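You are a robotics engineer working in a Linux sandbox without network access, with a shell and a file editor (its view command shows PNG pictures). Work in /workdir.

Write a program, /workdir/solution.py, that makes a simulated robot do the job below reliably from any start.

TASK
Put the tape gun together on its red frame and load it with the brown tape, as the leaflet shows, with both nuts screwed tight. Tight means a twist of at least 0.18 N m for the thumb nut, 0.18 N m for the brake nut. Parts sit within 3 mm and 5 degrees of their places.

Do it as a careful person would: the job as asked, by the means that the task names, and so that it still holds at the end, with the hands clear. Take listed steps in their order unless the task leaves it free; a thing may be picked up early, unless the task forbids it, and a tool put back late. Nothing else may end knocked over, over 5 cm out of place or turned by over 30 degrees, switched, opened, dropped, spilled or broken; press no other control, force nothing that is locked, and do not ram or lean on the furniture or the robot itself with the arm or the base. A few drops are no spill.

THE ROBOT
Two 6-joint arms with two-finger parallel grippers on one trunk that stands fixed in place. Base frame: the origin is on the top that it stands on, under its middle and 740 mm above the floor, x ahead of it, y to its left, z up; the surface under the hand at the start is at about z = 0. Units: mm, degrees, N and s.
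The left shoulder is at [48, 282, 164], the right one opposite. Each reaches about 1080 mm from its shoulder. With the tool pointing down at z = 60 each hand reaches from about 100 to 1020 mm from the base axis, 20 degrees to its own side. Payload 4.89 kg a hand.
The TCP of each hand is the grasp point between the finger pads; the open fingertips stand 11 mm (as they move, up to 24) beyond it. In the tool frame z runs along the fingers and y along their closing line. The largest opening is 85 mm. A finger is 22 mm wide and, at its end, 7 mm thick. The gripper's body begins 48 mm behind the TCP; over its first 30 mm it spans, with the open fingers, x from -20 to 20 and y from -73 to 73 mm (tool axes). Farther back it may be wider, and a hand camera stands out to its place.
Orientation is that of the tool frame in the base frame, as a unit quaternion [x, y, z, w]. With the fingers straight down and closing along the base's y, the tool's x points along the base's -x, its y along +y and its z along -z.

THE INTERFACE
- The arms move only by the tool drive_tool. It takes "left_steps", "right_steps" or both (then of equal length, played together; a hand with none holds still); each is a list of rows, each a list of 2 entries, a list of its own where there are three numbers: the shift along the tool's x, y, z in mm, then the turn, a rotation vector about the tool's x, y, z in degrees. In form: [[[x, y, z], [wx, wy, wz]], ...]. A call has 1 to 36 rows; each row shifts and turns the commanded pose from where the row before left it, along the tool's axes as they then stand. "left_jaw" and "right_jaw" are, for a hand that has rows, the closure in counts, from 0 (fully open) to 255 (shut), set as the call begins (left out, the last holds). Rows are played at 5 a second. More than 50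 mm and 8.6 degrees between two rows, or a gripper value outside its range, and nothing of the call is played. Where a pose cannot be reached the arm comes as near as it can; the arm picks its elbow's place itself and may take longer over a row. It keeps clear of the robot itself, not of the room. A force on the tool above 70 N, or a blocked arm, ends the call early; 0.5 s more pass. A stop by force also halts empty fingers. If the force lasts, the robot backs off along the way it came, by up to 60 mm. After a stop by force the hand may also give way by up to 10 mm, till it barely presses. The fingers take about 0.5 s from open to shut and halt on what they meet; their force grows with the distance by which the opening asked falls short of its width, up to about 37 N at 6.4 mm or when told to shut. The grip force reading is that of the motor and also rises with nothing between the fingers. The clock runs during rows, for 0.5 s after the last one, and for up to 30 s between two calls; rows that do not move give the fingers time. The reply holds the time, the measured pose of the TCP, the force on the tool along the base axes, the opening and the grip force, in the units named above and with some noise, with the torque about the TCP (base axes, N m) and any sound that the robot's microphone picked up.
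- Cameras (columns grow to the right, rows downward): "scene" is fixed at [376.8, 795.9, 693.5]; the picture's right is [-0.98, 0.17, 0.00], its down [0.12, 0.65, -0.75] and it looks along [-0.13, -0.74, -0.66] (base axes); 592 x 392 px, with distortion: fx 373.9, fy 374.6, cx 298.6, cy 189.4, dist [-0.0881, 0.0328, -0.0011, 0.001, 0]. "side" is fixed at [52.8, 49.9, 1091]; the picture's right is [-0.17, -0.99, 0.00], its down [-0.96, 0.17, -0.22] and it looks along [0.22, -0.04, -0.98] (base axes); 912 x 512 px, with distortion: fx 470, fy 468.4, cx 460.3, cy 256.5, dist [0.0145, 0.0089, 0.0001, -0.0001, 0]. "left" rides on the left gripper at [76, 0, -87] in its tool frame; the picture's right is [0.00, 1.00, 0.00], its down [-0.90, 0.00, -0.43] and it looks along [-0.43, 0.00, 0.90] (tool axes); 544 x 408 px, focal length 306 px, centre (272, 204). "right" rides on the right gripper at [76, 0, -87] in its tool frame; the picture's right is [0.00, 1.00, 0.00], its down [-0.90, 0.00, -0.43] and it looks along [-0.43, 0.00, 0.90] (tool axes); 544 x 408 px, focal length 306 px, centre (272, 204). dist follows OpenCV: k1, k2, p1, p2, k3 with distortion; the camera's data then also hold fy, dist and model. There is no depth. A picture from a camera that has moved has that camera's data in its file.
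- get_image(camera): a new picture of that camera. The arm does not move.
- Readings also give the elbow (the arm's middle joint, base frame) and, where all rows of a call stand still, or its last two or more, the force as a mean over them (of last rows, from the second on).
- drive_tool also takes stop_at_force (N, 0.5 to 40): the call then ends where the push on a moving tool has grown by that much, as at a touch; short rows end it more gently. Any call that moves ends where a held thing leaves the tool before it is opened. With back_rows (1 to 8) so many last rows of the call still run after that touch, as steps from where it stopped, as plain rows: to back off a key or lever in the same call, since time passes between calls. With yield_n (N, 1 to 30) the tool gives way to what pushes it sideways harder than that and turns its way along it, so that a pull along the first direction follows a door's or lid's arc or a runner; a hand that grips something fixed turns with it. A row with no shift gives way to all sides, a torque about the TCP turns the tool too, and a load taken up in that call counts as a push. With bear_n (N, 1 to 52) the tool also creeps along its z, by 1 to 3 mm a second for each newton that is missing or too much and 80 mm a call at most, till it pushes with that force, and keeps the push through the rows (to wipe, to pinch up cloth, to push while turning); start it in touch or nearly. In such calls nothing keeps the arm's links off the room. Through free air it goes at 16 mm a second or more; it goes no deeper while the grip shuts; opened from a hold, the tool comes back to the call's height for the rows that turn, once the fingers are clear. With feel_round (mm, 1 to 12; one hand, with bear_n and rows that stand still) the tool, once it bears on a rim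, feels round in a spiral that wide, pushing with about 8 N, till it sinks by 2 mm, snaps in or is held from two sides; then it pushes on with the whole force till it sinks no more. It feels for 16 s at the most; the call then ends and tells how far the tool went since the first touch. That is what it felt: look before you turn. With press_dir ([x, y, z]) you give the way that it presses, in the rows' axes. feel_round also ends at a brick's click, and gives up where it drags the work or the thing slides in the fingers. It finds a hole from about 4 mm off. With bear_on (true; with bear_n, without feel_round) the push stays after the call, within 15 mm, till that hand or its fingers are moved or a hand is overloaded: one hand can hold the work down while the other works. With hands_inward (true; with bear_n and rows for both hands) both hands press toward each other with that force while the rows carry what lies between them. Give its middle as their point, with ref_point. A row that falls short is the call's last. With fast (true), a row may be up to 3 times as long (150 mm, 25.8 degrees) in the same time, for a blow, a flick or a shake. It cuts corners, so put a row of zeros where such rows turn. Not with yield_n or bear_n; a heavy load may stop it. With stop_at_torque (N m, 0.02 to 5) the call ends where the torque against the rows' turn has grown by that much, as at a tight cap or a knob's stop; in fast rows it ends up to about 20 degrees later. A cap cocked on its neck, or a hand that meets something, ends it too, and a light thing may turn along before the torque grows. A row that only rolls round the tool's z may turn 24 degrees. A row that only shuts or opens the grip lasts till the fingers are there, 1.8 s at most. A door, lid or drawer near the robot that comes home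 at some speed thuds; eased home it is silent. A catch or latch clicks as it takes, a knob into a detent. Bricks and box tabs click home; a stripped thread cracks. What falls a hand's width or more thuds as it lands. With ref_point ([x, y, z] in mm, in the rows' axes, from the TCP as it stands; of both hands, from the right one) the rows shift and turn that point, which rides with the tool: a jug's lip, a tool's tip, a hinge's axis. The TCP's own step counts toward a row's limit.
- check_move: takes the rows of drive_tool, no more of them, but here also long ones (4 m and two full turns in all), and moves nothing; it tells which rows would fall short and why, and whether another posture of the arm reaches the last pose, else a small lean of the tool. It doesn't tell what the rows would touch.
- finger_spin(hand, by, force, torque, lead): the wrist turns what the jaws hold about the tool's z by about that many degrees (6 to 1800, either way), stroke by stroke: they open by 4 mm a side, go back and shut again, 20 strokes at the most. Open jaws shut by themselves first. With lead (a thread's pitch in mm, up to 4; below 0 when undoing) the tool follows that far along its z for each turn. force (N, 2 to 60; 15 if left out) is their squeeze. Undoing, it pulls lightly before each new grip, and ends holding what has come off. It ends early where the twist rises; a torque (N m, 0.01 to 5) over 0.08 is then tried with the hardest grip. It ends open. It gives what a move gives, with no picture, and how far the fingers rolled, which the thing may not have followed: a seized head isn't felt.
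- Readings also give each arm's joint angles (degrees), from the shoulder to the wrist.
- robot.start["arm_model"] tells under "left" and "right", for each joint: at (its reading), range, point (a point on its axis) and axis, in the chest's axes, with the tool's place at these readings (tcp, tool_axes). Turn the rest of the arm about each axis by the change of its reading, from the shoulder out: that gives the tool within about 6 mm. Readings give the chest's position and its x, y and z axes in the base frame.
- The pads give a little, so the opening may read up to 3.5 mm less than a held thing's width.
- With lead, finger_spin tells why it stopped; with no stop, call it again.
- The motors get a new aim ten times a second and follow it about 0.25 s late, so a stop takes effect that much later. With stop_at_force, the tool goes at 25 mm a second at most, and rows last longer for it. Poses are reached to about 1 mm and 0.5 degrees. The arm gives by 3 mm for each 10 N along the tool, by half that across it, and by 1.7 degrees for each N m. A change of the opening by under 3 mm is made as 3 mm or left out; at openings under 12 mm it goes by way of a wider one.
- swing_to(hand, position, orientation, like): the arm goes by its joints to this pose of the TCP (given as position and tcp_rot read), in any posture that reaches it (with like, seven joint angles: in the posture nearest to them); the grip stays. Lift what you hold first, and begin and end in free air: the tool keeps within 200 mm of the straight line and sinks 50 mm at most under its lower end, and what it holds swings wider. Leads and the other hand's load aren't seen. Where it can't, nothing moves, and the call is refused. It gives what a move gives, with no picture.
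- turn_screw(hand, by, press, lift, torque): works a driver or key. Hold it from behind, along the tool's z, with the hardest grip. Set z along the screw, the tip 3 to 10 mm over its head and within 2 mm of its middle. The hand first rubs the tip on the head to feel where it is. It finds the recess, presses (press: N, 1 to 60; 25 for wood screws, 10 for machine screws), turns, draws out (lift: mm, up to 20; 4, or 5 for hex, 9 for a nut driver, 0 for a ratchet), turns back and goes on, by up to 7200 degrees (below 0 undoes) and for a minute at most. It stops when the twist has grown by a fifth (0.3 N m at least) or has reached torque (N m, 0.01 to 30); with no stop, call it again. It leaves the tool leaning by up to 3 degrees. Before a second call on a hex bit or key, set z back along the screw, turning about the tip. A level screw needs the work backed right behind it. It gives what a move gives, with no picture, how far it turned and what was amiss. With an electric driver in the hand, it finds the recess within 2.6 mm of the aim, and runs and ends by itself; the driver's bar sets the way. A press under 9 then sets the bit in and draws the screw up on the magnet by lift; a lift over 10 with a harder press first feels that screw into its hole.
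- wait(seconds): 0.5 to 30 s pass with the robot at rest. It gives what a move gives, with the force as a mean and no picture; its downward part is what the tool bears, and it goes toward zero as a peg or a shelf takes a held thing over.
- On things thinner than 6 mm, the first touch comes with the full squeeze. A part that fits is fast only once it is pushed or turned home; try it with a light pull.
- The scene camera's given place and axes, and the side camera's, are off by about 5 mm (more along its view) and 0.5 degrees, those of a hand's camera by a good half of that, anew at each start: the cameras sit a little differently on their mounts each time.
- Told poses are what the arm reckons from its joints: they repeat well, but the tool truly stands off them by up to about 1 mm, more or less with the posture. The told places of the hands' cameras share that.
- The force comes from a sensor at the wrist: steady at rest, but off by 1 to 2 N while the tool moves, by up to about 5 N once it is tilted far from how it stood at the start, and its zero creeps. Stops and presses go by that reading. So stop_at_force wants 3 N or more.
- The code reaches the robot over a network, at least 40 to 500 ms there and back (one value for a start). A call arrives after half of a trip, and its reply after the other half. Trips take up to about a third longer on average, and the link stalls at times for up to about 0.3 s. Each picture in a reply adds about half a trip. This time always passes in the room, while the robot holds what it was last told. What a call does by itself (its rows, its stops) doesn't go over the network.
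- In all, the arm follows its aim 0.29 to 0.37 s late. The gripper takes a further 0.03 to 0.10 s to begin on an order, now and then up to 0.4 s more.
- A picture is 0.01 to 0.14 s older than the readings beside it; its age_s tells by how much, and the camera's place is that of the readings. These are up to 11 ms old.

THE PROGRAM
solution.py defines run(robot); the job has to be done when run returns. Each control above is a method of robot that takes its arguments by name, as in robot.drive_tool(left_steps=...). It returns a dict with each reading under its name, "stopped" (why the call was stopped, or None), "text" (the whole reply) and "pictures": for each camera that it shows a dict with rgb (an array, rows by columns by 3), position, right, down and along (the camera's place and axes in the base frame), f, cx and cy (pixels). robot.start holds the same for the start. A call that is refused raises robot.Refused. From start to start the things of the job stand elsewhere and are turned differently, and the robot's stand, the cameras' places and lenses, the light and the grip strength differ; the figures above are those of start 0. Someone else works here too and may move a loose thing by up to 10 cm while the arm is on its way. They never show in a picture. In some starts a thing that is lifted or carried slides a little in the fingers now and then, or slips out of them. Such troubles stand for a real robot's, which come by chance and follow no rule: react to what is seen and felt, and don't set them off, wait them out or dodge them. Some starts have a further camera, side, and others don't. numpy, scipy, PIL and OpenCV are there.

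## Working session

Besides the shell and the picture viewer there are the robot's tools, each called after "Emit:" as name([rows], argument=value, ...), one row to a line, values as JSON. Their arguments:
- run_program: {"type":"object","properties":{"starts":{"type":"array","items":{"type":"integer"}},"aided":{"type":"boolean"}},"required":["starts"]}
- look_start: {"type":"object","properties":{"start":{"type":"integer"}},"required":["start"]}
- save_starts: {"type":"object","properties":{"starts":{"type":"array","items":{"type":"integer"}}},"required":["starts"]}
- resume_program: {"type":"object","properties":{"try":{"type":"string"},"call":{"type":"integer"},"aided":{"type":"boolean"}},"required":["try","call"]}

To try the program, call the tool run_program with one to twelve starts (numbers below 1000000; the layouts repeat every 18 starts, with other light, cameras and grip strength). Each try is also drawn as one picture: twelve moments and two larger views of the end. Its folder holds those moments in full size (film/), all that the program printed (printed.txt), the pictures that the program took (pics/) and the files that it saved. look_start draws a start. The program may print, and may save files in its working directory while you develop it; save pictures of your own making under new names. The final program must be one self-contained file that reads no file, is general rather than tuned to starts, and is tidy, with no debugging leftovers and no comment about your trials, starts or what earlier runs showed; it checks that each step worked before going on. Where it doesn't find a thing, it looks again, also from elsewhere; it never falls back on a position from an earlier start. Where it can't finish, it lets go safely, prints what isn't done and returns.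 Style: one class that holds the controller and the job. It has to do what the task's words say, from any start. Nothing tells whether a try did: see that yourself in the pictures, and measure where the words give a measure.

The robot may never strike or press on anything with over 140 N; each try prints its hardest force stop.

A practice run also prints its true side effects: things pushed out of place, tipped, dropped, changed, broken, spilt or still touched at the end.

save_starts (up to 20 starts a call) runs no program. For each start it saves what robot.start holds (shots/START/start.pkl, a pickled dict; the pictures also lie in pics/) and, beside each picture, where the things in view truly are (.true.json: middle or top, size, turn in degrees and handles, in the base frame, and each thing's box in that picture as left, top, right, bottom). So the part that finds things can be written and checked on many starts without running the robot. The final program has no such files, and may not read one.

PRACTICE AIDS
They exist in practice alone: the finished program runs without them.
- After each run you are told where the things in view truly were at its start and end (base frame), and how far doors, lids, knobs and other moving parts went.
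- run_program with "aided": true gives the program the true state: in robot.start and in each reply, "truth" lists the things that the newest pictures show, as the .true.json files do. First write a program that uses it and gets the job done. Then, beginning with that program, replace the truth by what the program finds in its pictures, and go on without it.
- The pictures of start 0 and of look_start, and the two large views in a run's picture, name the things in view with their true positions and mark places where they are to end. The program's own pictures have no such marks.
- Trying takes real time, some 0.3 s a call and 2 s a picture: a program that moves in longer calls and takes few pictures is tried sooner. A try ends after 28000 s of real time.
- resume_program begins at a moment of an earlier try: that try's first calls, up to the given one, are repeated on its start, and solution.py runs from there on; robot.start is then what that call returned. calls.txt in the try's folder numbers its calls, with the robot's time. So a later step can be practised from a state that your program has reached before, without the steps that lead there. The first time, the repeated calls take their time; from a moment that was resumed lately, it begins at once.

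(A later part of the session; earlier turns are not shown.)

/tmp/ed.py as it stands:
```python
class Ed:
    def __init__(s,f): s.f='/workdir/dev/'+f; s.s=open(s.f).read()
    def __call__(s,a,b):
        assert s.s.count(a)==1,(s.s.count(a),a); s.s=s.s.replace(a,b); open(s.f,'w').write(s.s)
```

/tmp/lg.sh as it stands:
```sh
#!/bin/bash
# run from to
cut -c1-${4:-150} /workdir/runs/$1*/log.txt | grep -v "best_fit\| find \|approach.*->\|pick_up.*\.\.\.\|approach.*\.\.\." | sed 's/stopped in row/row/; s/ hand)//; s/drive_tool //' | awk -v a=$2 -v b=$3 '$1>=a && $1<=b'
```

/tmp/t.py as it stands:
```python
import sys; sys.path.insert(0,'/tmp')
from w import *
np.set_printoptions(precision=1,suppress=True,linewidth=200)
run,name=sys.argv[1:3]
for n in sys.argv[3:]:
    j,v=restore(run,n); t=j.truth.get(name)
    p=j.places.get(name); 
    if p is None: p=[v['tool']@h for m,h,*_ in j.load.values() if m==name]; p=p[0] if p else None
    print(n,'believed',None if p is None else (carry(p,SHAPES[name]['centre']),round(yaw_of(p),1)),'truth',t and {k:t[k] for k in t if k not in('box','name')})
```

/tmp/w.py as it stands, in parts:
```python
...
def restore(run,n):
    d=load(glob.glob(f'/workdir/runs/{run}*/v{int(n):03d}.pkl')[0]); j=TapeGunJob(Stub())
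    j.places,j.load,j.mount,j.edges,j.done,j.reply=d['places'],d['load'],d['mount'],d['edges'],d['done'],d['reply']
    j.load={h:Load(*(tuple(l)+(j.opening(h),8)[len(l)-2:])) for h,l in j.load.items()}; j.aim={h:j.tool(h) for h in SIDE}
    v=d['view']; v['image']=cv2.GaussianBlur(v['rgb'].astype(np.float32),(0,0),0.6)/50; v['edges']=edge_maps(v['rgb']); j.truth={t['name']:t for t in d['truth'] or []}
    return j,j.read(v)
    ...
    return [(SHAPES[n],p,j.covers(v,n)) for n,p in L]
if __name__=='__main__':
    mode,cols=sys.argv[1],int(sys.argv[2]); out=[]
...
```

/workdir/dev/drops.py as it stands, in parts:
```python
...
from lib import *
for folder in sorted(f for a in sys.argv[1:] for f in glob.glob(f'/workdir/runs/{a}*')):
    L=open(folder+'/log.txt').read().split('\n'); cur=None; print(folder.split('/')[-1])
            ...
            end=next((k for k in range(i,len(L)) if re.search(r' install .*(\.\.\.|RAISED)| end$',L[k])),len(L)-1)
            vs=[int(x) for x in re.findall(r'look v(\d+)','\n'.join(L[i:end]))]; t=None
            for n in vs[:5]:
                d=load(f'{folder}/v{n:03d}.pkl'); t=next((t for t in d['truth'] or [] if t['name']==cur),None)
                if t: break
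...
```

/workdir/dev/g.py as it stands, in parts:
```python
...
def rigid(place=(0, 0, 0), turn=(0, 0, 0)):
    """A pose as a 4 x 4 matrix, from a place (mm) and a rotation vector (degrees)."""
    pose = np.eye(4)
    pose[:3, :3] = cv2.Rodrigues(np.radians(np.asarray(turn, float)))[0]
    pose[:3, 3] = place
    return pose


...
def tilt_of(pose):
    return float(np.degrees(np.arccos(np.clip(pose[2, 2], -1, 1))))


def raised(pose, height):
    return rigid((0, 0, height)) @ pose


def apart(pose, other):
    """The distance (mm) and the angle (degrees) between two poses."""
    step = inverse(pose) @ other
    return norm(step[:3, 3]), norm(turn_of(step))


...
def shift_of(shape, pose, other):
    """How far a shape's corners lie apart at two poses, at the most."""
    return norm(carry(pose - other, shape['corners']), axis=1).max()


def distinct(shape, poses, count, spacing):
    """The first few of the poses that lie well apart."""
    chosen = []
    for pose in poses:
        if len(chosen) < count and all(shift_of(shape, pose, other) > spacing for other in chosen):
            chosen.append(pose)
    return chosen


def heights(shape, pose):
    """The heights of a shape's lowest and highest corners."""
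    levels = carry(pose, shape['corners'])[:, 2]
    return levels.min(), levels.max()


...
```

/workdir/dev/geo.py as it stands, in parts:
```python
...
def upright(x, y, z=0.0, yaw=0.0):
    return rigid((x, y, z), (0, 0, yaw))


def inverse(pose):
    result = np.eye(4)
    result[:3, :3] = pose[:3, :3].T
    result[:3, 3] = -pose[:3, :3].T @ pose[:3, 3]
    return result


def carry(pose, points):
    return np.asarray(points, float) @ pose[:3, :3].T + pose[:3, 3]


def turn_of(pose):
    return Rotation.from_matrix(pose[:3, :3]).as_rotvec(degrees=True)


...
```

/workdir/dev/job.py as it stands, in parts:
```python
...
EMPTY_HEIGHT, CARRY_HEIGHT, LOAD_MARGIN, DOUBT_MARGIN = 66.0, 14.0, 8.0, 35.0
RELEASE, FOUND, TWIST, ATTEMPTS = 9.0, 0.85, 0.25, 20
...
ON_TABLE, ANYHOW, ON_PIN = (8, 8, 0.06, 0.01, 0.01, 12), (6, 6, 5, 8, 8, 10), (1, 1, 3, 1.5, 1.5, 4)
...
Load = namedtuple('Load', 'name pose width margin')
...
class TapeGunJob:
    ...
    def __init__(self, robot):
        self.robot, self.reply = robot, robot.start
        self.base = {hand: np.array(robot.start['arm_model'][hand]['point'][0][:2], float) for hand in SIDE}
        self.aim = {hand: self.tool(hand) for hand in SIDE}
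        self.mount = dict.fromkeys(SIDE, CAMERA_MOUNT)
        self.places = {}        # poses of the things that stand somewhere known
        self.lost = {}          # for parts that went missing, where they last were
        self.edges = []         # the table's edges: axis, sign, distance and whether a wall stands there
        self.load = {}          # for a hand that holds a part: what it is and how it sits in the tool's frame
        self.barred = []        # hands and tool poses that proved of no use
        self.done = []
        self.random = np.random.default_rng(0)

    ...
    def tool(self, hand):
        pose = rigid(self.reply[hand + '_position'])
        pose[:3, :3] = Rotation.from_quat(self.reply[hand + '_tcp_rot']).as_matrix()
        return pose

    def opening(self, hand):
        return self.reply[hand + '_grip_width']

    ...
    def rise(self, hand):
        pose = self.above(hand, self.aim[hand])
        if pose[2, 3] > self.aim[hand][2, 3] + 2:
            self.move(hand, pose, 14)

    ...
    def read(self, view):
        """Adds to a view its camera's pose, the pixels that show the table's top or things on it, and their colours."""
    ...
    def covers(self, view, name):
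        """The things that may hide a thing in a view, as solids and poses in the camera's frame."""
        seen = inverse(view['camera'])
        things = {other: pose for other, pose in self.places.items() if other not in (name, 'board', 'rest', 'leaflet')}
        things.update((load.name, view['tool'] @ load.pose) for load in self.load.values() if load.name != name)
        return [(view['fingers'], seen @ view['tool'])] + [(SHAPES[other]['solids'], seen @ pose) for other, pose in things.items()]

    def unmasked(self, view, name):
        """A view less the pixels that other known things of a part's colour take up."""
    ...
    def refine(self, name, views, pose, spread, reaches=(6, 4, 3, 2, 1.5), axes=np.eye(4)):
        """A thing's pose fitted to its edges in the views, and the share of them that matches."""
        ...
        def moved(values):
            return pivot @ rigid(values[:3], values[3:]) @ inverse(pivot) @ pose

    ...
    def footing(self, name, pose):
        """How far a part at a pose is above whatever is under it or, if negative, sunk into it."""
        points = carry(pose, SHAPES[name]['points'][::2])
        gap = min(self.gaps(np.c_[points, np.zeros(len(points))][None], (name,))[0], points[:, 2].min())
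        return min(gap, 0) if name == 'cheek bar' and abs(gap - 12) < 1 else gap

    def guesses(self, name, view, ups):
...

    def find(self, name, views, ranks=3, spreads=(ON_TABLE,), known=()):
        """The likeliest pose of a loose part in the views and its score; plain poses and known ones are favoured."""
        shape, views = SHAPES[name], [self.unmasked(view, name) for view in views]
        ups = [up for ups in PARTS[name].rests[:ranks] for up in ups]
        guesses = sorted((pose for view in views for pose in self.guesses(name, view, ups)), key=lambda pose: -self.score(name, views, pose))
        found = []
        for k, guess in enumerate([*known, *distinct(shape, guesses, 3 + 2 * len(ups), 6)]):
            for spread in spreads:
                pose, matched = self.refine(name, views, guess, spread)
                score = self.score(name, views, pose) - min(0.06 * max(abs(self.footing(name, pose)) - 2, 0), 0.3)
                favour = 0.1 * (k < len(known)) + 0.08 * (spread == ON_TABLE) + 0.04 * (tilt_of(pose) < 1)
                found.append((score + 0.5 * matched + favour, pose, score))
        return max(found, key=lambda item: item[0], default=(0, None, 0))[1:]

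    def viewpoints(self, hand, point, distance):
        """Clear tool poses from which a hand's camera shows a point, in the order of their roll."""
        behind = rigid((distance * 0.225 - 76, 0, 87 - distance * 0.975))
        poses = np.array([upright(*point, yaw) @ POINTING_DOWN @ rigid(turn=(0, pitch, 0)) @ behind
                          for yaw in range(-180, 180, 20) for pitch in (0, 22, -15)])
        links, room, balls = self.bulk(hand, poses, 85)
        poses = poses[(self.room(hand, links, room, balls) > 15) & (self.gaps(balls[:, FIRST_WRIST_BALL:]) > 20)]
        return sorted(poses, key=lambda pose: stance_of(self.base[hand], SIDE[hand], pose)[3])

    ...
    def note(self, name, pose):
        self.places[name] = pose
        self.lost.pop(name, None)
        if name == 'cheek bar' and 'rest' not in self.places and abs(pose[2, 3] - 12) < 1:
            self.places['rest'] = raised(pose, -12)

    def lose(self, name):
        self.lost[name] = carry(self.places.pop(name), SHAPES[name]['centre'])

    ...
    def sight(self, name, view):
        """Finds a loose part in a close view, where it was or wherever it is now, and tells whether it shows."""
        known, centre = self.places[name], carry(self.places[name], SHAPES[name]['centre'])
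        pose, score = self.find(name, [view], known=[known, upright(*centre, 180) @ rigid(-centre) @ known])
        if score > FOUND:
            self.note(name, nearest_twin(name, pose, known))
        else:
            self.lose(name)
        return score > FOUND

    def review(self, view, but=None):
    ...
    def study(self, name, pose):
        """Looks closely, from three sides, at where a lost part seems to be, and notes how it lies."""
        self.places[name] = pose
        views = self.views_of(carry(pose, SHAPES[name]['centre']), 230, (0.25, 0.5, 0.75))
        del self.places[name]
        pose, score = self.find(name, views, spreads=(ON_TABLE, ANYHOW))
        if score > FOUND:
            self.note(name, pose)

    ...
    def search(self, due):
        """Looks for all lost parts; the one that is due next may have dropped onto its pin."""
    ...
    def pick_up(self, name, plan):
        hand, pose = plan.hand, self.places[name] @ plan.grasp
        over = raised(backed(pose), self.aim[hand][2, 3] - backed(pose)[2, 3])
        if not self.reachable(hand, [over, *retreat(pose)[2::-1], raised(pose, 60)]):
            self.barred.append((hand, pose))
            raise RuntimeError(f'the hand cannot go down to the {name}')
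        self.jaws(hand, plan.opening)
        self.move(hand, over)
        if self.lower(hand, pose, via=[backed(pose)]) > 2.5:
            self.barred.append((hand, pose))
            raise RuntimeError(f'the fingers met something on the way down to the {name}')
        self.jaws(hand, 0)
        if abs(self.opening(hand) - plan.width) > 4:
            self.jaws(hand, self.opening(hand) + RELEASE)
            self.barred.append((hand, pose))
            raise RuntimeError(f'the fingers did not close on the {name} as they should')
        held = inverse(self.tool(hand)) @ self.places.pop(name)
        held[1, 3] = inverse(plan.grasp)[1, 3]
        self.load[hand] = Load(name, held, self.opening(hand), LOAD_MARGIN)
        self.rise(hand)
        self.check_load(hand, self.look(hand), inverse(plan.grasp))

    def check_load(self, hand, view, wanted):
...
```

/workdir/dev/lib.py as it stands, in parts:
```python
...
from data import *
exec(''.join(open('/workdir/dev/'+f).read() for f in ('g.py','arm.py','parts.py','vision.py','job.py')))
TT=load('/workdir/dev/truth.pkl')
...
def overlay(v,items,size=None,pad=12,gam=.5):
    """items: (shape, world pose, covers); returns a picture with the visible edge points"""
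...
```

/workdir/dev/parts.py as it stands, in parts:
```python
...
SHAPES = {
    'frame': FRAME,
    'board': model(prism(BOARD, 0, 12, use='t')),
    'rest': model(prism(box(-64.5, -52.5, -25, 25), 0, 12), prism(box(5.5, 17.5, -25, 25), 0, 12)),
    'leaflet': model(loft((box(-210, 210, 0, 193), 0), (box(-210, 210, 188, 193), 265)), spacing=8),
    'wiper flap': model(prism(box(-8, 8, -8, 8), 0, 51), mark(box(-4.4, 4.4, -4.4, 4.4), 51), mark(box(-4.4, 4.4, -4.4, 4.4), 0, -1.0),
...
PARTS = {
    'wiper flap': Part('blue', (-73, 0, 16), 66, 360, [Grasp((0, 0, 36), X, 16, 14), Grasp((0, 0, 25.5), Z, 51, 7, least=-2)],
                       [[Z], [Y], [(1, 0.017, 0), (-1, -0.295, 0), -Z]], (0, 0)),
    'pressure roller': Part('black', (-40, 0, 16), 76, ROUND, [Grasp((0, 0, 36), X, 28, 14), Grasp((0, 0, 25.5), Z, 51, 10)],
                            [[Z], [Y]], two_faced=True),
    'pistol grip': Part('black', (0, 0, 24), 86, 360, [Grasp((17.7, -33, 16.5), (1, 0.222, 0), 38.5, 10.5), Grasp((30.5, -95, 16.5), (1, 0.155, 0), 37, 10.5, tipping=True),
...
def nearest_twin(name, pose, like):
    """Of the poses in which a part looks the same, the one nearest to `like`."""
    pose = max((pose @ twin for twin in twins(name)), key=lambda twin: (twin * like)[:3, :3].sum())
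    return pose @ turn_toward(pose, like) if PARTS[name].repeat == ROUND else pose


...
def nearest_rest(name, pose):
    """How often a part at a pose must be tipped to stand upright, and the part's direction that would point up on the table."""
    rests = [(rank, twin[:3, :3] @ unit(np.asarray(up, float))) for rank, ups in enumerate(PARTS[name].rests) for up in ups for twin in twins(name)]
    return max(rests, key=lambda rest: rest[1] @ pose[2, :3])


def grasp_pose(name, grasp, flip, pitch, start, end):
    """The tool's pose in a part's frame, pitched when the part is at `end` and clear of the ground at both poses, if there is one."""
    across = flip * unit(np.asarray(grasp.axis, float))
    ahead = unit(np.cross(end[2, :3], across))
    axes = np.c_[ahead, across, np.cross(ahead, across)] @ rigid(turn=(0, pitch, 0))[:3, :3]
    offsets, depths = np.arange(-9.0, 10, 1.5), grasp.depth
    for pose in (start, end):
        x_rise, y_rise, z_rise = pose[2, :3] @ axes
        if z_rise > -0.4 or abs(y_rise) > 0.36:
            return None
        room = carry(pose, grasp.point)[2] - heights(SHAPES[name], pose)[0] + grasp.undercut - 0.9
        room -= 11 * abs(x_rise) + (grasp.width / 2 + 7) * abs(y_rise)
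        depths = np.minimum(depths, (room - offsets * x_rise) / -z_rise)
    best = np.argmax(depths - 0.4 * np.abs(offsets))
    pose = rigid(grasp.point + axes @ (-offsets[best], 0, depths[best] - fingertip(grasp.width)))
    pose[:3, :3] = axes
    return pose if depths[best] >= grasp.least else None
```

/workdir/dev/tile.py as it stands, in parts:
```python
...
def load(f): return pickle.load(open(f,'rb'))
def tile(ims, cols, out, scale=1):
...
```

```bash
cd /workdir; for n in 75 76 79 81 82; do python3 /tmp/t.py 018_start52 'tape gun frame' $n | cut -c1-140; done; a=$(grep "DROP brake nut" runs/018_start50/log.txt | awk '{print $1}'); /tmp/lg.sh 018_start50 $((a+25)) $((a+150)) 150| grep -v "obstacle\|sight\|choose.*False\|look\| ! " | head -50; python3 /tmp/t.py 018_start50 'brake nut' 146 147 148 149 150 156 157 158 159 160 161 162| cut -c1-170
```

```text
75 believed None truth {'centre': [332.0, -98.0, 52.0], 'size': [155.0, 119.0, 80.0], 'yaw': -90.0, 'tilt': 0, 'foot_top_z': [12.0, 92.0]}
76 believed None truth {'centre': [332.0, -98.0, 52.0], 'size': [155.0, 119.0, 80.0], 'yaw': -90.0, 'tilt': 0, 'foot_top_z': [12.0, 92.0]}
79 believed None truth {'centre': [332.0, -98.0, 52.0], 'size': [155.0, 119.0, 80.0], 'yaw': -90.0, 'tilt': 0, 'foot_top_z': [12.0, 92.0]}
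81 believed None truth {'centre': [332.0, -98.0, 52.0], 'size': [155.0, 119.0, 80.0], 'yaw': -90.0, 'tilt': 0, 'foot_top_z': [12.0, 92.0]}
82 believed None truth {'centre': [327.0, -98.0, 54.0], 'size': [155.0, 119.0, 80.0], 'yaw': -91.0, 'tilt': 3, 'foot_top_z': [10.0, 98.0]}
 952  2180     choose brake nut -> Plan(58 left w36 o58 at<475.5 -176.6 24.9 y-105.0 t45.0>)
 964  2216     lower left <506.2 -149.7 25.2 y27.7 t45.0> -> -0.43
 968  2223       in hand brake nut: shift [-0.5  0.1 -0.1] turn [ 0. -0. -0.] 
 968  2223   put_down left (arr(1, 4, 4)) ...
 973  2245     lower left <475.6 -175.9 21.3 y-104.9 t44.7> -> 3.73
 977  2252     choose brake nut -> Plan(32 left w16 o38 at<480.0 -160.0 32.7 y-45.0 t0.0>)
 986  2279     lower left <476.3 -158.1 32.7 y-15.4 t0.0> -> 0.54
 990  2285       in hand brake nut: shift [ 0.2 -0.1  0. ] turn [ 0.   0.  -0.1] 
 990  2285   put_down left (arr(1, 4, 4)) ...
 993  2293     lower left <480.3 -160.2 29.3 y-44.9 t0.1> -> 3.98
 997  2300     choose brake nut -> Plan(30 left w16 o38 at<480.0 -160.0 32.7 y-45.0 t0.0>)
1010  2327     lower left <487.6 -167.4 32.7 y-44.9 t0.1> -> 0.24
1013  2333   pick_up brake nut Plan(30 left w16 o38 at<480.0 -160.0 32.7 y-45.0 t0.0>) RAISED a part slipped out of the fingers
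1014  2335   search brake nut ...
1026  2360     study brake nut <507.7 -198.9 17.7 y135.4 t90.0> ...
1039  2390     choose brake nut -> Plan(12 right w36 o58 at<482.6 -199.3 33.9 y15.0 t0.0>)
1047  2413     lower right <514.6 -191.8 33.9 y44.8 t0.0> -> -0.05
1051  2418       in hand brake nut: shift [0.1 0.2 0. ] turn [-0.  -0.  -0.1] 
1051  2418   put_down right (arr(1, 4, 4)) ...
1054  2425     lower right <482.8 -199.4 30.0 y14.9 t0.4> -> 3.89
1058  2432     choose brake nut -> Plan(1 right w36 o58 at<482.6 -199.3 33.9 y15.0 t0.0>)
1071  2458     lower right <484.3 -205.0 33.9 y15.3 t0.2> -> -0.16
146 believed (array([ 512.2, -146.2,   96.5]), -30.2) truth {'centre': [512.0, -147.0, 97.0], 'size': [36.0, 36.0, 16.0], 'yaw': 91.0, 'tilt': 180, 'foot_top_z': [89.0, 1
147 believed (array([ 480. , -159.5,   18.4]), 105.2) truth {'centre': [476.0, -158.0, 17.0], 'size': [36.0, 36.0, 16.0], 'yaw': -14.0, 'tilt': 90, 'foot_top_z': [-5.0, 3
148 believed (array([ 475.9, -157.5,  106.2]), 104.6) truth {'centre': [476.0, -157.0, 106.0], 'size': [36.0, 36.0, 16.0], 'yaw': -15.0, 'tilt': 90, 'foot_top_z': [84.0, 
149 believed (array([ 479.5, -159.8,   18.7]), 74.9) truth {'centre': [488.0, -168.0, 18.0], 'size': [36.0, 36.0, 16.0], 'yaw': -45.0, 'tilt': 90, 'foot_top_z': [-7.0, 43
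150 believed (array([ 488. , -167.7,   17.7]), 75.4) truth {'centre': [488.0, -168.0, 18.0], 'size': [36.0, 36.0, 16.0], 'yaw': -45.0, 'tilt': 90, 'foot_top_z': [-7.0, 43
156 believed (array([ 512.6, -193.6,   17.7]), 134.7) truth {'centre': [513.0, -195.0, 18.0], 'size': [36.0, 36.0, 16.0], 'yaw': 135.0, 'tilt': 90, 'foot_top_z': [-4.0, 4
157 believed (array([ 512.8, -194.3,   39.7]), 134.9) truth {'centre': [513.0, -195.0, 40.0], 'size': [36.0, 36.0, 16.0], 'yaw': 135.0, 'tilt': 90, 'foot_top_z': [18.0, 6
158 believed (array([ 479.9, -200.4,   18.7]), 104.8) truth {'centre': [482.0, -207.0, 18.0], 'size': [36.0, 36.0, 16.0], 'yaw': 105.0, 'tilt': 90, 'foot_top_z': [-1.0, 3
159 believed (array([ 481.9, -205.9,   17.7]), 105.1) truth {'centre': [482.0, -207.0, 18.0], 'size': [36.0, 36.0, 16.0], 'yaw': 105.0, 'tilt': 90, 'foot_top_z': [-1.0, 3
160 believed (array([ 481.8, -205.9,   39.4]), 105.3) truth {'centre': [482.0, -206.0, 40.0], 'size': [36.0, 36.0, 16.0], 'yaw': 105.0, 'tilt': 90, 'foot_top_z': [20.0, 5
161 believed (array([ 480.4, -200.3,   18.6]), 105.3) truth {'centre': [481.0, -205.0, 18.0], 'size': [36.0, 36.0, 16.0], 'yaw': 105.0, 'tilt': 90, 'foot_top_z': [-5.0, 4
162 believed (array([ 481. , -204. ,   40.1]), 106.0) truth {'centre': [481.0, -205.0, 40.0], 'size': [36.0, 36.0, 16.0], 'yaw': 106.0, 'tilt': 90, 'foot_top_z': [17.0, 6
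```

```bash
cd /workdir; cat > /tmp/st.py <<'E'
"""st.py RUNPREFIX.. : lists the studies of aided runs and re-runs the estimator"""
import sys,re,time; sys.path.insert(0,'/tmp')
from w import *
np.set_printoptions(precision=1,suppress=True,linewidth=200)
def studies(prefixes):
    for folder in sorted(f for a in prefixes for f in glob.glob(f'/workdir/runs/{a}*')):
        run=folder.split('/')[-1]; L=open(folder+'/log.txt').read().split('\n'); last=None
        for i,l in enumerate(L):
            m=re.search(r'study (\w+ \w+) <.*\.\.\.',l)
            if not m: continue
            ns=[]
            for x in L[i+1:]:
                if ' find ' in x or 'study' in x: break
                ns+= [int(a) for a in re.findall(r'look v(\d+)',x)]
            if not ns: continue
            T=[t for n in ns for t in load(f'{folder}/v{n:03d}.pkl')['truth'] or [] if t['name']==m[1]]
            if T and (m[1],T[0]['centre'])!=last: last=(m[1],T[0]['centre']); yield run,m[1],ns,T[0]
def err(name,p,t):
    if p is None: return 'None'
    tl=tilt_of(p); tt=t['tilt']
    if PARTS[name].two_faced or name=='cheek bar': tl=min(tl,180-tl); tt=min(tt,180-tt)
    e=carry(p,SHAPES[name]['centre'])-t['centre']
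    y=(np.degrees(np.arctan2(p[1,0],p[0,0]))-t['yaw']+180)%360-180 if PARTS[name].repeat==360 else 0
    return f"{'BAD' if norm(e)>3.5 or abs(tl-tt)>3 or abs(y)>5 else 'ok '} d{norm(e):.1f} dt{tl-tt:.0f} dy{y:.0f}"
if __name__=='__main__':
  for run,name,ns,t in studies([a for a in sys.argv[1:] if a[0]=='0']):
    if 'odd' in sys.argv and t['tilt'] in (0,90,180) and name!='cheek bar': continue
    J=[restore(run,n) for n in ns]; j=J[-1][0]; views=[v for _,v in J]; j.places.pop(name,None); t0=time.time()
    p,s=j.find(name,views,spreads=(ON_TABLE,ANYHOW)); o=f'{run[-6:]} {name:15s} v{ns[0]} z{t["centre"][2]:.0f} t{t["tilt"]} | {err(name,p,t)} s{s:.2f} {time.time()-t0:.0f}s'
    if hasattr(j,'fathom'):
        t0=time.time(); p,s=j.fathom(name,views); o+=f' | {err(name,p,t)} s{s:.2f} {time.time()-t0:.0f}s'
    print(o,flush=True)
E
ls runs | tail -30 | tr '\n' ' '; python3 /tmp/st.py 015 017 018 odd
```

```text
013_start41 013_start42 013_start43 013_start44 013_start45 013_start46 014_start44 015_start0 015_start42 015_start43 015_start44 016_start44 017_start43 017_start44 017_start47 017_start48 017_start49 017_start50 017_start51 017_start52 018_start49 018_start50 018_start51 018_start52 019_start53 019_start54 019_start55 019_start56 019_start57 019_start58 tart42 cheek bar       v34 z14 t0 | ok  d0.9 dt0 dy-0 s1.86 2s
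tart48 tape hub        v57 z46 t4 | ok  d0.6 dt0 dy0 s1.42 5s
tart48 parcel tape     v77 z71 t33 | BAD d32.7 dt-33 dy0 s0.69 3s
tart48 parcel tape     v91 z71 t33 | BAD d32.6 dt-33 dy0 s0.71 3s
tart48 parcel tape     v429 z71 t33 | BAD d11.4 dt57 dy0 s0.75 3s
tart49 cheek bar       v63 z12 t170 | ok  d0.6 dt1 dy-0 s1.87 2s
tart49 tape hub        v89 z32 t9 | BAD d2.9 dt-7 dy0 s1.47 3s
tart50 cheek bar       v66 z13 t11 | BAD d2.5 dt-4 dy-1 s1.56 2s
tart50 cheek bar       v75 z11 t9 | BAD d3.3 dt-9 dy-4 s1.32 2s
tart51 cheek bar       v60 z8 t6 | ok  d0.5 dt-0 dy0 s1.58 2s
tart52 cheek bar       v78 z71 t7 | BAD d2.6 dt-7 dy177 s1.37 2s
tart52 cheek bar       v142 z35 t148 | BAD d22.8 dt-32 dy-169 s0.79 2s
```

```bash
cd /workdir; python3 - <<'E'
import sys; sys.path.insert(0,'/tmp')
from ed import Ed
e=Ed('job.py')
s=open('/workdir/dev/job.py').read()
a=s.index('    def find(self, name, views'); b=s.index('    def viewpoints')
e(s[a:b],'''    def rough_poses(self, name, views, ranks=3):
        """The best few rough poses of a part that lies on something level."""
        ups = [up for ups in PARTS[name].rests[:ranks] for up in ups]
        guesses = [pose for view in views for pose in self.guesses(name, view, ups)]
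        return distinct(SHAPES[name], sorted(guesses, key=lambda pose: -self.score(name, views, pose)), 3 + 2 * len(ups), 6)

    def likeliest(self, name, views, guesses, spreads, known=0):
        """The best fit from any of the guesses and its score; plain poses and the first `known` guesses are favoured."""
        found = []
        for (k, guess), spread in itertools.product(enumerate(guesses), spreads):
            pose, matched = self.refine(name, views, guess, spread)
            score = self.score(name, views, pose) - min(0.06 * max(abs(self.footing(name, pose)) - 2, 0), 0.3)
            favour = 0.1 * (k < known) + 0.08 * (spread == ON_TABLE and min(tilt_of(pose) % 90, -tilt_of(pose) % 90) < 1) + 0.04 * (tilt_of(pose) < 1)
            found.append((score + 0.5 * matched + favour, pose, score))
        return max(found, key=lambda item: item[0], default=(0, None, 0))[1:]

    def find(self, name, views, ranks=3, spreads=(ON_TABLE,), known=()):
        """The likeliest pose of a loose part in the views, and its score."""
        views = [self.unmasked(view, name) for view in views]
        return self.likeliest(name, views, [*known, *self.rough_poses(name, views, ranks)], spreads, len(known))

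    def fathom(self, name, views):
        """The likeliest pose of a part that may lean on other things, by a random search from the plain poses, and its score."""
        shape, views = SHAPES[name], [self.unmasked(view, name) for view in views]
        plain = self.rough_poses(name, views)
        poses = plain
        for spread in np.geomspace(1, 0.12, 12):
            steps = spread * self.random.normal(0, (7, 7, 12, 20, 20, 8), (len(poses), 20, 6))
            tried = [about(shape, pose, rigid(step[:3], step[3:])) for pose, some in zip(poses, steps) for step in some]
            poses = distinct(shape, sorted([*poses, *tried], key=lambda pose: -self.score(name, views, pose)), 6, 15 * spread)
        found = [self.likeliest(name, views, plain, (ON_TABLE,)), self.likeliest(name, views, [*plain, *poses], (ANYHOW,))]
        if found[0][0] is None:
            return found[0]
        return found[int(found[1][1] > found[0][1] + 0.08)]

''')
g=Ed('g.py')
g('''def distinct(shape''','''def about(shape, pose, step):
    """A shape's pose after a step that turns it about its middle."""
    middle = carry(pose, shape['centre'])
    return rigid(middle) @ step @ rigid(-middle) @ pose


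def distinct(shape''')
E
python3 /tmp/st.py 015 017 018 odd
```

```text
tart42 cheek bar       v34 z14 t0 | ok  d0.9 dt0 dy-0 s1.86 2s | ok  d0.9 dt0 dy-0 s1.86 5s
tart48 tape hub        v57 z46 t4 | ok  d0.6 dt0 dy0 s1.42 5s | ok  d0.6 dt0 dy0 s1.42 14s
tart48 parcel tape     v77 z71 t33 | BAD d32.7 dt-33 dy0 s0.69 3s | ok  d0.9 dt0 dy0 s1.65 18s
tart48 parcel tape     v91 z71 t33 | BAD d32.6 dt-33 dy0 s0.71 4s | ok  d0.8 dt0 dy0 s1.65 17s
tart48 parcel tape     v429 z71 t33 | BAD d11.4 dt57 dy0 s0.75 3s | ok  d0.7 dt0 dy0 s1.65 17s
tart49 cheek bar       v63 z12 t170 | ok  d0.6 dt1 dy-0 s1.87 2s | ok  d0.6 dt2 dy-0 s1.87 5s
tart49 tape hub        v89 z32 t9 | BAD d2.9 dt-7 dy0 s1.47 3s | ok  d0.4 dt-0 dy0 s1.75 13s
tart50 cheek bar       v66 z13 t11 | BAD d2.5 dt-4 dy-1 s1.56 2s | ok  d0.2 dt-0 dy-0 s1.76 5s
tart50 cheek bar       v75 z11 t9 | BAD d3.3 dt-9 dy-4 s1.32 2s | ok  d0.8 dt-0 dy0 s1.62 5s
tart51 cheek bar       v60 z8 t6 | ok  d0.5 dt-0 dy0 s1.58 2s | BAD d6.0 dt-6 dy1 s1.56 5s
tart52 cheek bar       v78 z71 t7 | BAD d2.6 dt-7 dy177 s1.37 2s | BAD d2.6 dt-7 dy177 s1.37 5s
tart52 cheek bar       v142 z35 t148 | BAD d22.8 dt-32 dy-169 s0.79 2s | BAD d1.2 dt0 dy180 s1.64 5s
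```

```bash
cd /workdir; python3 - <<'E'
import sys; sys.path.insert(0,'/tmp')
from ed import Ed
e=Ed('job.py')
s=open('/workdir/dev/job.py').read()
a=s.index('    def likeliest'); b=s.index('    def viewpoints')
e(s[a:b],'''    def likeliest(self, name, views, starts):
        """The best fit from any of the starts (a guess, its spread and how much it is favoured), and its score."""
        found = []
        for guess, spread, favour in starts:
            pose, matched = self.refine(name, views, guess, spread)
            score = self.score(name, views, pose) - min(0.06 * max(abs(self.footing(name, pose)) - 2, 0), 0.3)
            found.append((score + 0.5 * matched + favour + 0.04 * (tilt_of(pose) < 1), pose, score))
        return max(found, key=lambda item: item[0], default=(0, None, 0))[1:]

    def find(self, name, views, ranks=3, known=None):
        """The likeliest pose of a loose part in the views, and its score."""
        views = [self.unmasked(view, name) for view in views]
        starts = [(pose, ON_TABLE, 0) for pose in self.rough_poses(name, views, ranks)]
        starts += [] if known is None else [(known, ON_TABLE, 0.1), (end_for_end(name, known), ON_TABLE, 0.05)]
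        return self.likeliest(name, views, starts)

    def fathom(self, name, views):
        """The likeliest pose of a part that may lean on other things, by a random search from the level poses, and its score."""
        shape, views = SHAPES[name], [self.unmasked(view, name) for view in views]
        poses = level = self.rough_poses(name, views)
        for spread in np.geomspace(1, 0.12, 12):
            steps = spread * self.random.normal(0, (7, 7, 12, 20, 20, 8), (len(poses), 20, 6))
            tried = [about(shape, pose, rigid(step[:3], step[3:])) for pose, some in zip(poses, steps) for step in some]
            poses = distinct(shape, sorted([*poses, *tried], key=lambda pose: -self.score(name, views, pose)), 6, 15 * spread)
        leaning = [*level, *poses, *(end_for_end(name, pose) for pose in poses)]
        return self.likeliest(name, views, [(pose, ON_TABLE, 0.08) for pose in level] + [(pose, ANYHOW, 0) for pose in leaning])

''')
e('''        known, centre = self.places[name], carry(self.places[name], SHAPES[name]['centre'])
        pose, score = self.find(name, [view], known=[known, upright(*centre, 180) @ rigid(-centre) @ known])
        if score > FOUND:
            self.note(name, nearest_twin(name, pose, known))
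        else:
            self.lose(name)
        return score > FOUND
''','''        known = self.places[name]
        pose, score = self.find(name, [view], known=known)
        if score > FOUND:
            pose = nearest_twin(name, pose, known)
            if shift_of(SHAPES[name], pose, known) < 3 or self.lies_plainly(name, known) and self.lies_plainly(name, pose):
                self.note(name, pose)
                return True
        self.lose(name)
        return False
''')
e('''"""Finds a loose part in a close view, where it was or wherever it is now, and tells whether it shows."""''',
  '''"""Finds a loose part in a close view and tells whether it shows; one view will do for a part that lies plainly or has not moved."""''')
e('''        return min(gap, 0) if name == 'cheek bar' and abs(gap - 12) < 1 else gap
''','''        return 0 if self.is_on_rest(name, pose) else gap

    def is_on_rest(self, name, pose):
        return name == 'cheek bar' and name not in self.lifted and abs(pose[2, 3] - 12) < 1

    def lies_plainly(self, name, pose):
        """Whether a part at a pose lies on the table, or on its rest, without leaning on anything."""
        level = nearest_rest(name, pose)[1] @ pose[2, :3] > 0.998
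        return level and (abs(heights(SHAPES[name], pose)[0]) < 2.5 or self.is_on_rest(name, pose))
''')
e('''        if name == 'cheek bar' and 'rest' not in self.places and abs(pose[2, 3] - 12) < 1:
''','''        if self.is_on_rest(name, pose):
''')
e('''self.find(name, views, spreads=(ON_TABLE, ANYHOW))''','''self.fathom(name, views)''')
e('''        self.barred = [] ''','''        self.lifted = set()     # the parts that have been in a hand
        self.barred = [] ''')
e('''        self.load[hand] = Load(name, held, self.opening(hand), LOAD_MARGIN)
        self.rise(hand)
''','''        self.load[hand] = Load(name, held, self.opening(hand), LOAD_MARGIN)
        self.lifted.add(name)
        self.rise(hand)
''')
p=Ed('parts.py')
p('''def grasp_pose(''','''def end_for_end(name, pose):
    """A part's pose after half a turn on the face that it rests on."""
    return about(SHAPES[name], pose, rigid(turn=180 * pose[:3, :3] @ nearest_rest(name, pose)[1]))


def grasp_pose(''')
t=open('/tmp/st.py').read()
t=t.replace("p,s=j.find(name,views,spreads=(ON_TABLE,ANYHOW)); o=f'{run[-6:]} {name:15s} v{ns[0]} z{t[\"centre\"][2]:.0f} t{t[\"tilt\"]} | {err(name,p,t)} s{s:.2f} {time.time()-t0:.0f}s'","j.lifted={name} if abs(t['centre'][2]-14)>.5 or t['tilt'] else set(); o=f'{run[-6:]} {name:15s} v{ns[0]} z{t[\"centre\"][2]:.0f} t{t[\"tilt\"]}'")
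open('/tmp/st.py','w').write(t)
E
python3 /tmp/st.py 015 017 018 > /tmp/st.out; grep -c "ok " /tmp/st.out; grep -v "ok  d[01]\.. dt-\?0 " /tmp/st.out
```

```text
41
tart49 cheek bar       v63 z12 t170 | ok  d0.6 dt2 dy-0 s1.87 6s
tart50 pistol grip     v54 z22 t0 | ok  d1.4 dt2 dy-0 s1.47 13s
tart51 pistol grip     v49 z22 t0 | ok  d2.0 dt0 dy-1 s1.52 12s
tart52 pistol grip     v43 z22 t0 | BAD d480.9 dt88 dy94 s0.83 15s
tart52 pistol grip     v67 z22 t0 | BAD d4.6 dt1 dy-0 s1.22 13s
tart52 cheek bar       v78 z71 t7 | BAD d4.5 dt1 dy-0 s1.56 6s
```

```bash
cd /workdir; awk '{print $(NF-1)}' /tmp/st.out | sort | tr '\n' ' '; cat > /tmp/sv.py <<'E'
import sys; sys.path.insert(0,'/tmp')
from st import *
out=[]
for a in sys.argv[1:]:
    run,n0=a.split(':')
    for r,name,ns,t in studies([run]):
        if ns[0]!=int(n0): continue
        J=[restore(r,n) for n in ns]; j=J[-1][0]; views=[v for _,v in J]; j.places.pop(name,None); j.lifted={name}
        p,s=j.fathom(name,views); print(name,carry(p,SHAPES[name]['centre']),tilt_of(p),s,t,'foot',j.footing(name,p))
        out+=[overlay(v,[(SHAPES[name],p,j.covers(v,name))],400,25) for v in views]
tile(out,3,'/workdir/pics/a.png')
E
python3 /tmp/sv.py 018_start52:43 018_start52:67 018_start52:78
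```

```text
s0.83 s1.19 s1.22 s1.38 s1.42 s1.42 s1.43 s1.44 s1.46 s1.47 s1.47 s1.47 s1.48 s1.51 s1.52 s1.54 s1.55 s1.55 s1.56 s1.56 s1.56 s1.58 s1.59 s1.59 s1.59 s1.61 s1.62 s1.62 s1.65 s1.65 s1.65 s1.65 s1.67 s1.75 s1.75 s1.75 s1.76 s1.79 s1.79 s1.81 s1.81 s1.81 s1.86 s1.87 pistol grip [ 434.7 -122.1    2.9] 87.54415259022686 0.8301320992225616 {'name': 'pistol grip', 'centre': [150.0, 265.0, 22.0], 'size': [62.0, 133.0, 44.0], 'yaw': -145.0, 'tilt': 0, 'foot_top_z': [0.0, 44.0]} foot -25.348772691846484
pistol grip [191.8 200.   26.3] 0.7482785667833532 1.2203453879128665 {'name': 'pistol grip', 'centre': [193.0, 199.0, 22.0], 'size': [62.0, 133.0, 44.0], 'yaw': -138.0, 'tilt': 0, 'foot_top_z': [0.0, 44.0]} foot 3.3989123731901554
cheek bar [288.  -42.8  75.4] 8.412367957719434 1.5572828598860617 {'name': 'cheek bar', 'centre': [288.0, -44.0, 71.0], 'size': [123.0, 28.0, 4.0], 'yaw': -88.0, 'tilt': 7, 'foot_top_z': [61.0, 81.0]} foot 0.7731160105130783
```

View /workdir/pics/a.png

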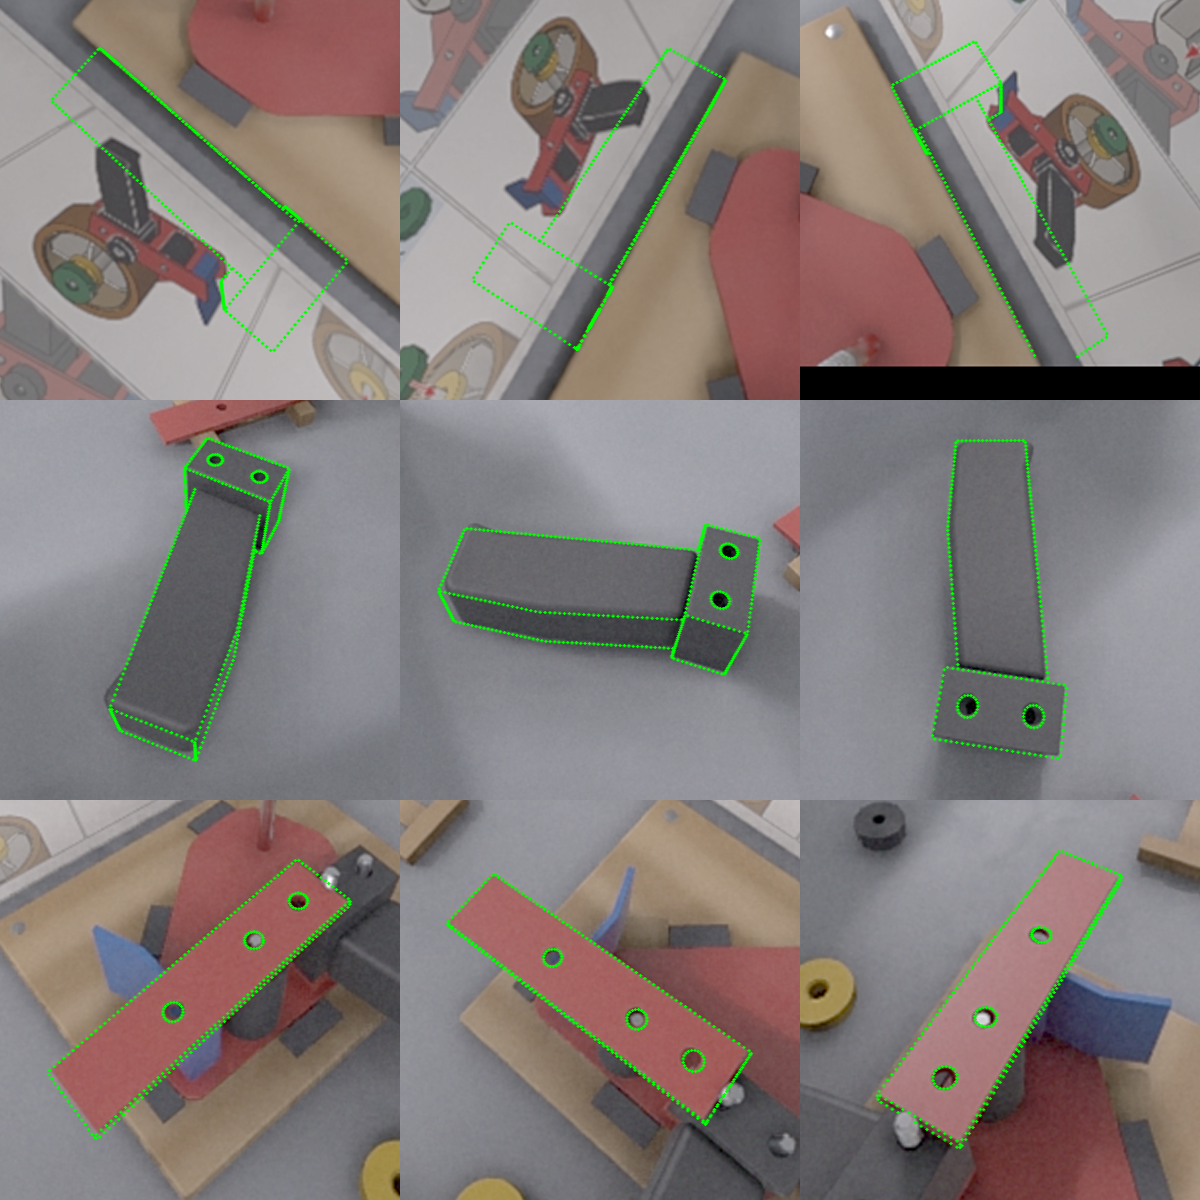

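```bash
cd /workdir; head -30 runs/018_start52/log.txt | cut -c1-150; grep -h "mount" runs/01[789]*/log.txt | cut -c12-130
```

```text
   8     8 look v001 left <389.9 268.6 450.0 y0.1 t0.1> w85.2
  12    12 look v002 left <431.1 272.8 450.1 y0.0 t25.1> w85.2
  16    17 look v003 left <400.1 59.5 450.0 y0.1 t15.3> w85.2
  20    21 look v004 left <169.5 80.8 450.0 y0.1 t25.1> w85.2
  24    24 look v005 right <389.4 -268.6 450.0 y0.1 t0.1> w85.2
  28    28 look v006 right <431.4 -273.2 450.1 y0.2 t25.1> w85.2
  32    32 look v007 right <400.3 -59.4 449.6 y-0.3 t15.0> w85.2
  38    40 look v008 right <169.3 -81.5 449.8 y0.1 t25.1> w85.2
  38    40 calibrate right [4] ...
  42    52   look v009 right <328.9 -78.2 192.8 y-119.9 t15.3> w85.2
  46    58   look v010 right <308.4 -81.7 192.6 y-40.0 t15.0> w85.2
  50    65   look v011 right <378.9 -44.2 173.2 y39.7 t22.1> w85.2
  54    72   look v012 right <310.3 -73.5 191.8 y120.0 t0.1> w85.2
  58    78   look v013 right <300.3 -100.0 191.6 y-159.9 t0.2> w85.2
  58    78 mount right [-0.7 -2.5 -1.2] [ 3.4 -1.7  0.8] frame <289.3 -106.6 -0.0 y-89.8 t0.0>
  58    78 calibrate left [4] ...
  66   100   look v014 left <262.1 -48.5 173.4 y140.2 t22.0> w85.2
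  72   108   look v015 left <261.2 -145.1 172.9 y-140.2 t22.3> w85.2
  76   114   look v016 left <357.0 -161.8 173.5 y-59.8 t22.0> w85.2
  80   121   look v017 left <376.9 -48.8 172.8 y39.8 t22.3> w85.2
  84   127   look v018 left <282.0 -31.6 172.9 y120.0 t22.2> w85.2
  84   127 mount left [-0.4 -1.7  3.4] [-4.  -0.1 -2.4] frame <288.1 -106.8 -0.1 y-89.8 t0.0>
  84   127 find pistol grip [8] -> (<197.7 232.2 0.0 y-145.4 t0.0> 1.22)
  84   127 find cheek bar [8] -> (<312.6 102.8 12.0 y-85.1 t0.0> 1.78)
  84   127 find parcel tape [8] -> (<394.4 -379.7 -0.0 y-2.1 t0.0> 1.64)
  84   127 find tape hub [8] -> (<111.2 -249.3 -0.0 y-7.5 t0.0> 1.79)
  84   127 find wiper flap [8] -> (<354.6 30.4 0.0 y-82.6 t0.0> 1.53)
  84   127 find pressure roller [8] -> (<375.2 249.0 0.0 y-0.5 t0.0> 1.57)
  84   127 find brake nut [8] -> (<116.5 -116.0 0.0 y0.6 t0.0> 1.56)
  84   127 find brake disc [8] -> (<197.2 -65.9 0.0 y3.7 t0.0> 1.71)
mount right [ 2.3 -0.3  0.1] [-3.7  2.6  1.2] frame <388.5 -9.1 -0.1 y-90.0 t0.0>
mount left [ 0.2 -3.2 -0.9] [-0.8 -1.1  0.9] frame <387.6 -7.8 -0.1 y-90.0 t0.0>
mount right [ 0.7  2.7 -1.1] [ 0.5  1.6 -2.8] frame <387.8 -108.3 -0.1 y-90.0 t0.0>
mount left [ 3.2 -0.6 -1.6] [ 0.4 -2.6  2.2] frame <387.3 -107.7 -0.1 y-90.1 t0.0>
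mount right [ 1.  -1.3 -3.8] [-0.5 -0.8 -0.4] frame <338.3 -57.9 0.1 y-89.9 t0.0>
mount left [1.2 0.8 1.9] [ 0.9 -0.  -1. ] frame <338.5 -58.4 0.1 y-90.0 t0.0>
mount right [ 3.  -1.8 -2.6] [-0.5  1.8 -3.5] frame <388.1 -8.6 0.1 y-90.0 t0.0>
mount left [2.6 0.1 2.6] [ 0.6 -0.5 -1.1] frame <387.7 -7.8 0.1 y-90.0 t0.0>
mount right [ 0.2 -2.6 -1.1] [1.8 1.4 3.5] frame <338.0 -57.6 0.1 y-89.9 t0.0>
mount left [-0.7  0.4  1.7] [-1.1  1.4  1.6] frame <338.1 -57.9 0.1 y-90.0 t0.0>
mount right [-0.   1.   0.1] [ 1.8 -3.3 -0.8] frame <387.1 -6.7 0.1 y-89.9 t0.0>
mount left [ 1.   0.7 -4.4] [-3.5  1.8 -0.1] frame <387.7 -7.6 0.0 y-90.1 t0.0>
mount right [ 2.6  1.2 -2.2] [-0.7 -1.  -1.5] frame <388.2 -57.9 -0.1 y-90.0 t0.0>
mount left [-0.2 -1.9  1.1] [ 0.8  1.5 -0. ] frame <387.7 -58.0 -0.1 y-90.0 t0.0>
mount right [-0.8 -2.6 -1.2] [ 3.1 -1.5  0.4] frame <289.3 -106.6 -0.0 y-89.8 t0.0>
mount left [-0.6 -1.9  3.3] [-4.1  0.  -2.2] frame <288.1 -106.8 -0.0 y-89.9 t0.0>
mount right [-0.1 -2.6 -1. ] [1.9 1.7 3.7] frame <338.0 -57.7 0.1 y-90.0 t0.0>
mount left [-0.8  0.3  1.6] [-1.3  1.5  1.7] frame <338.0 -57.9 0.1 y-90.0 t0.0>
mount right [-0.1  1.  -0.1] [ 1.5 -3.4 -0.4] frame <387.4 -6.8 0.1 y-89.9 t0.0>
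mount left [ 1.   1.1 -4.3] [-2.8  1.6  0.1] frame <387.6 -7.6 0.1 y-90.1 t0.0>
mount right [ 2.5  0.9 -2.2] [-1.1 -0.9 -1.4] frame <388.2 -57.9 -0.1 y-90.0 t0.0>
mount left [-0.2 -1.9  1.1] [ 0.9  1.4 -0. ] frame <387.7 -58.1 -0.1 y-90.0 t0.0>
mount right [-0.7 -2.5 -1.2] [ 3.4 -1.7  0.8] frame <289.3 -106.6 -0.0 y-89.8 t0.0>
mount left [-0.4 -1.7  3.4] [-4.  -0.1 -2.4] frame <288.1 -106.8 -0.1 y-89.8 t0.0>
mount right [-0.1  1.9 -3.6] [ 0.5 -2.8 -0. ] frame <388.0 -107.8 -0.0 y-90.0 t0.0>
mount left [ 2.8 -4.8 -1.6] [-1.1  1.3 -1.3] frame <387.7 -108.1 -0.0 y-90.0 t0.0>
mount right [-1.7  0.4 -3.3] [0.7 0.9 1.6] frame <338.5 -7.3 -0.1 y-90.0 t0.0>
mount left [-1.8 -2.2 -4.1] [ 0.1 -1.6  1.7] frame <338.1 -7.6 -0.1 y-90.0 t0.0>
mount right [ 1.1 -1.8 -1.3] [ 0.9  1.3 -0.4] frame <388.8 -109.0 -0.2 y-90.0 t0.0>
mount left [-0.4 -0.3 -0.9] [1.3 1.3 0.6] frame <387.9 -107.6 -0.2 y-90.0 t0.0>
mount right [ 0.2  0.5 -0. ] [ 1.4 -1.2 -4. ] frame <388.3 42.1 -0.0 y-90.1 t0.0>
mount left [-4.1 -3.2 -1.1] [-2.1  2.6  0.7] frame <388.2 42.6 -0.1 y-90.0 t0.0>
mount right [-1.6 -1.2  6.9] [ 1.5 -1.2 -1.5] frame <387.9 -57.6 -0.0 y-90.0 t0.0>
mount left [ 1.7 -0.6 -0.8] [-2.  -2.   1.9] frame <388.4 -57.6 -0.0 y-90.0 t0.0>
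mount right [ 2.4 -1.7  0.7] [-1.3  1.1  2.6] frame <338.3 -108.2 0.0 y-90.1 t0.0>
mount left [-0.7 -0.1 -5.1] [ 5.3 -3.3  1. ] frame <337.6 -108.2 -0.0 y-90.0 t0.0>
```

```bash
cd /workdir; cat > /tmp/q3.py <<'E'
import sys; sys.path.insert(0,'/tmp')
from w import *
np.set_printoptions(precision=2,suppress=True,linewidth=200)
run='018_start52'
jm=restore(run,20)[0]
for ns in ([9,10,11,12,13],[14,15,16,17,18],[9,10,11],[78,79,80],[76,77]):
    J=[restore(run,n) for n in ns]; j=J[-1][0]; j.mount=jm.mount; views=[j.read(v) for _,v in J]
    F=jm.places['frame']
    for dz in (0,4):
        p,m=j.refine('frame',views,raised(F,dz),(3,3,5,2,2,2),(6,4,3,2,1.5)); print(ns,views[0]['hand'],p[:3,3],turn_of(inverse(F)@p),round(m,2))
for ns in ([67,68,69],[78,79,80]):
    for n in ns:
        j,v=restore(run,n); print(n,v['hand'],v['camera'][:3,3],v['tool'][:3,3],j.tool(v['hand'])[:3,3],apart(v['tool'],j.tool(v['hand'])),v['focal'],v['centre'])
E
python3 /tmp/q3.py
```

```text
[9, 10, 11, 12, 13] right [ 287.64 -107.7     4.38] [-0.61 -0.3   0.24] 0.49
[9, 10, 11, 12, 13] right [ 287.64 -107.69    4.35] [-0.58 -0.29  0.22] 0.49
[14, 15, 16, 17, 18] left [ 288.25 -106.88   -0.01] [ 0.06  0.14 -0.03] 0.82
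[14, 15, 16, 17, 18] left [ 288.25 -106.88   -0.02] [ 0.05  0.15 -0.03] 0.82
[9, 10, 11] right [ 289.06 -108.01    1.17] [-0.24 -1.44 -0.23] 0.5
[9, 10, 11] right [ 288.33 -108.2     3.53] [-0.46 -0.13  0.05] 0.54
[78, 79, 80] right [ 288.74 -106.2     2.65] [-0.14 -0.56 -0.22] 0.61
[78, 79, 80] right [ 288.55 -106.24    3.42] [-0.37 -0.37 -0.07] 0.59
[76, 77] left [ 288.72 -106.58   -0.18] [ 0.05  0.06 -0.18] 0.73
[76, 77] left [ 288.73 -106.58   -0.17] [ 0.06  0.06 -0.19] 0.73
67 right [ 90.96 236.1  223.83] [183.9 203.3 160.4] [183.9 203.3 160.4] (np.float64(2.842170943040401e-14), np.float64(0.09065623602753906)) 306.5 [271.5 203.5]
68 right [140.   103.65 224.  ] [188.9 189.4 160.8] [188.9 189.4 160.8] (np.float64(1.4210854715202004e-14), np.float64(0.10395089660715152)) 306.5 [271.5 203.5]
69 right [237.43 164.86 246.18] [176.8 215.  159.3] [176.8 215.  159.3] (np.float64(6.390102707038646e-14), np.float64(0.057157814438133094)) 306.5 [271.5 203.5]
78 right [202.94  25.91 272.23] [278.9 -36.8 208.7] [278.9 -36.8 208.7] (np.float64(2.842170943040401e-14), np.float64(0.11535262709296165)) 306.5 [271.5 203.5]
79 right [245.79 -79.24 294.48] [305.6 -28.3 207.5] [305.6 -28.3 207.5] (np.float64(2.842170943040401e-14), np.float64(0.14460833658544744)) 306.5 [271.5 203.5]
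80 right [ 344.38 -139.9   271.72] [294.3 -54.7 208.7] [294.3 -54.7 208.7] (np.float64(0.0), np.float64(0.07499732601295328)) 306.5 [271.5 203.5]
```

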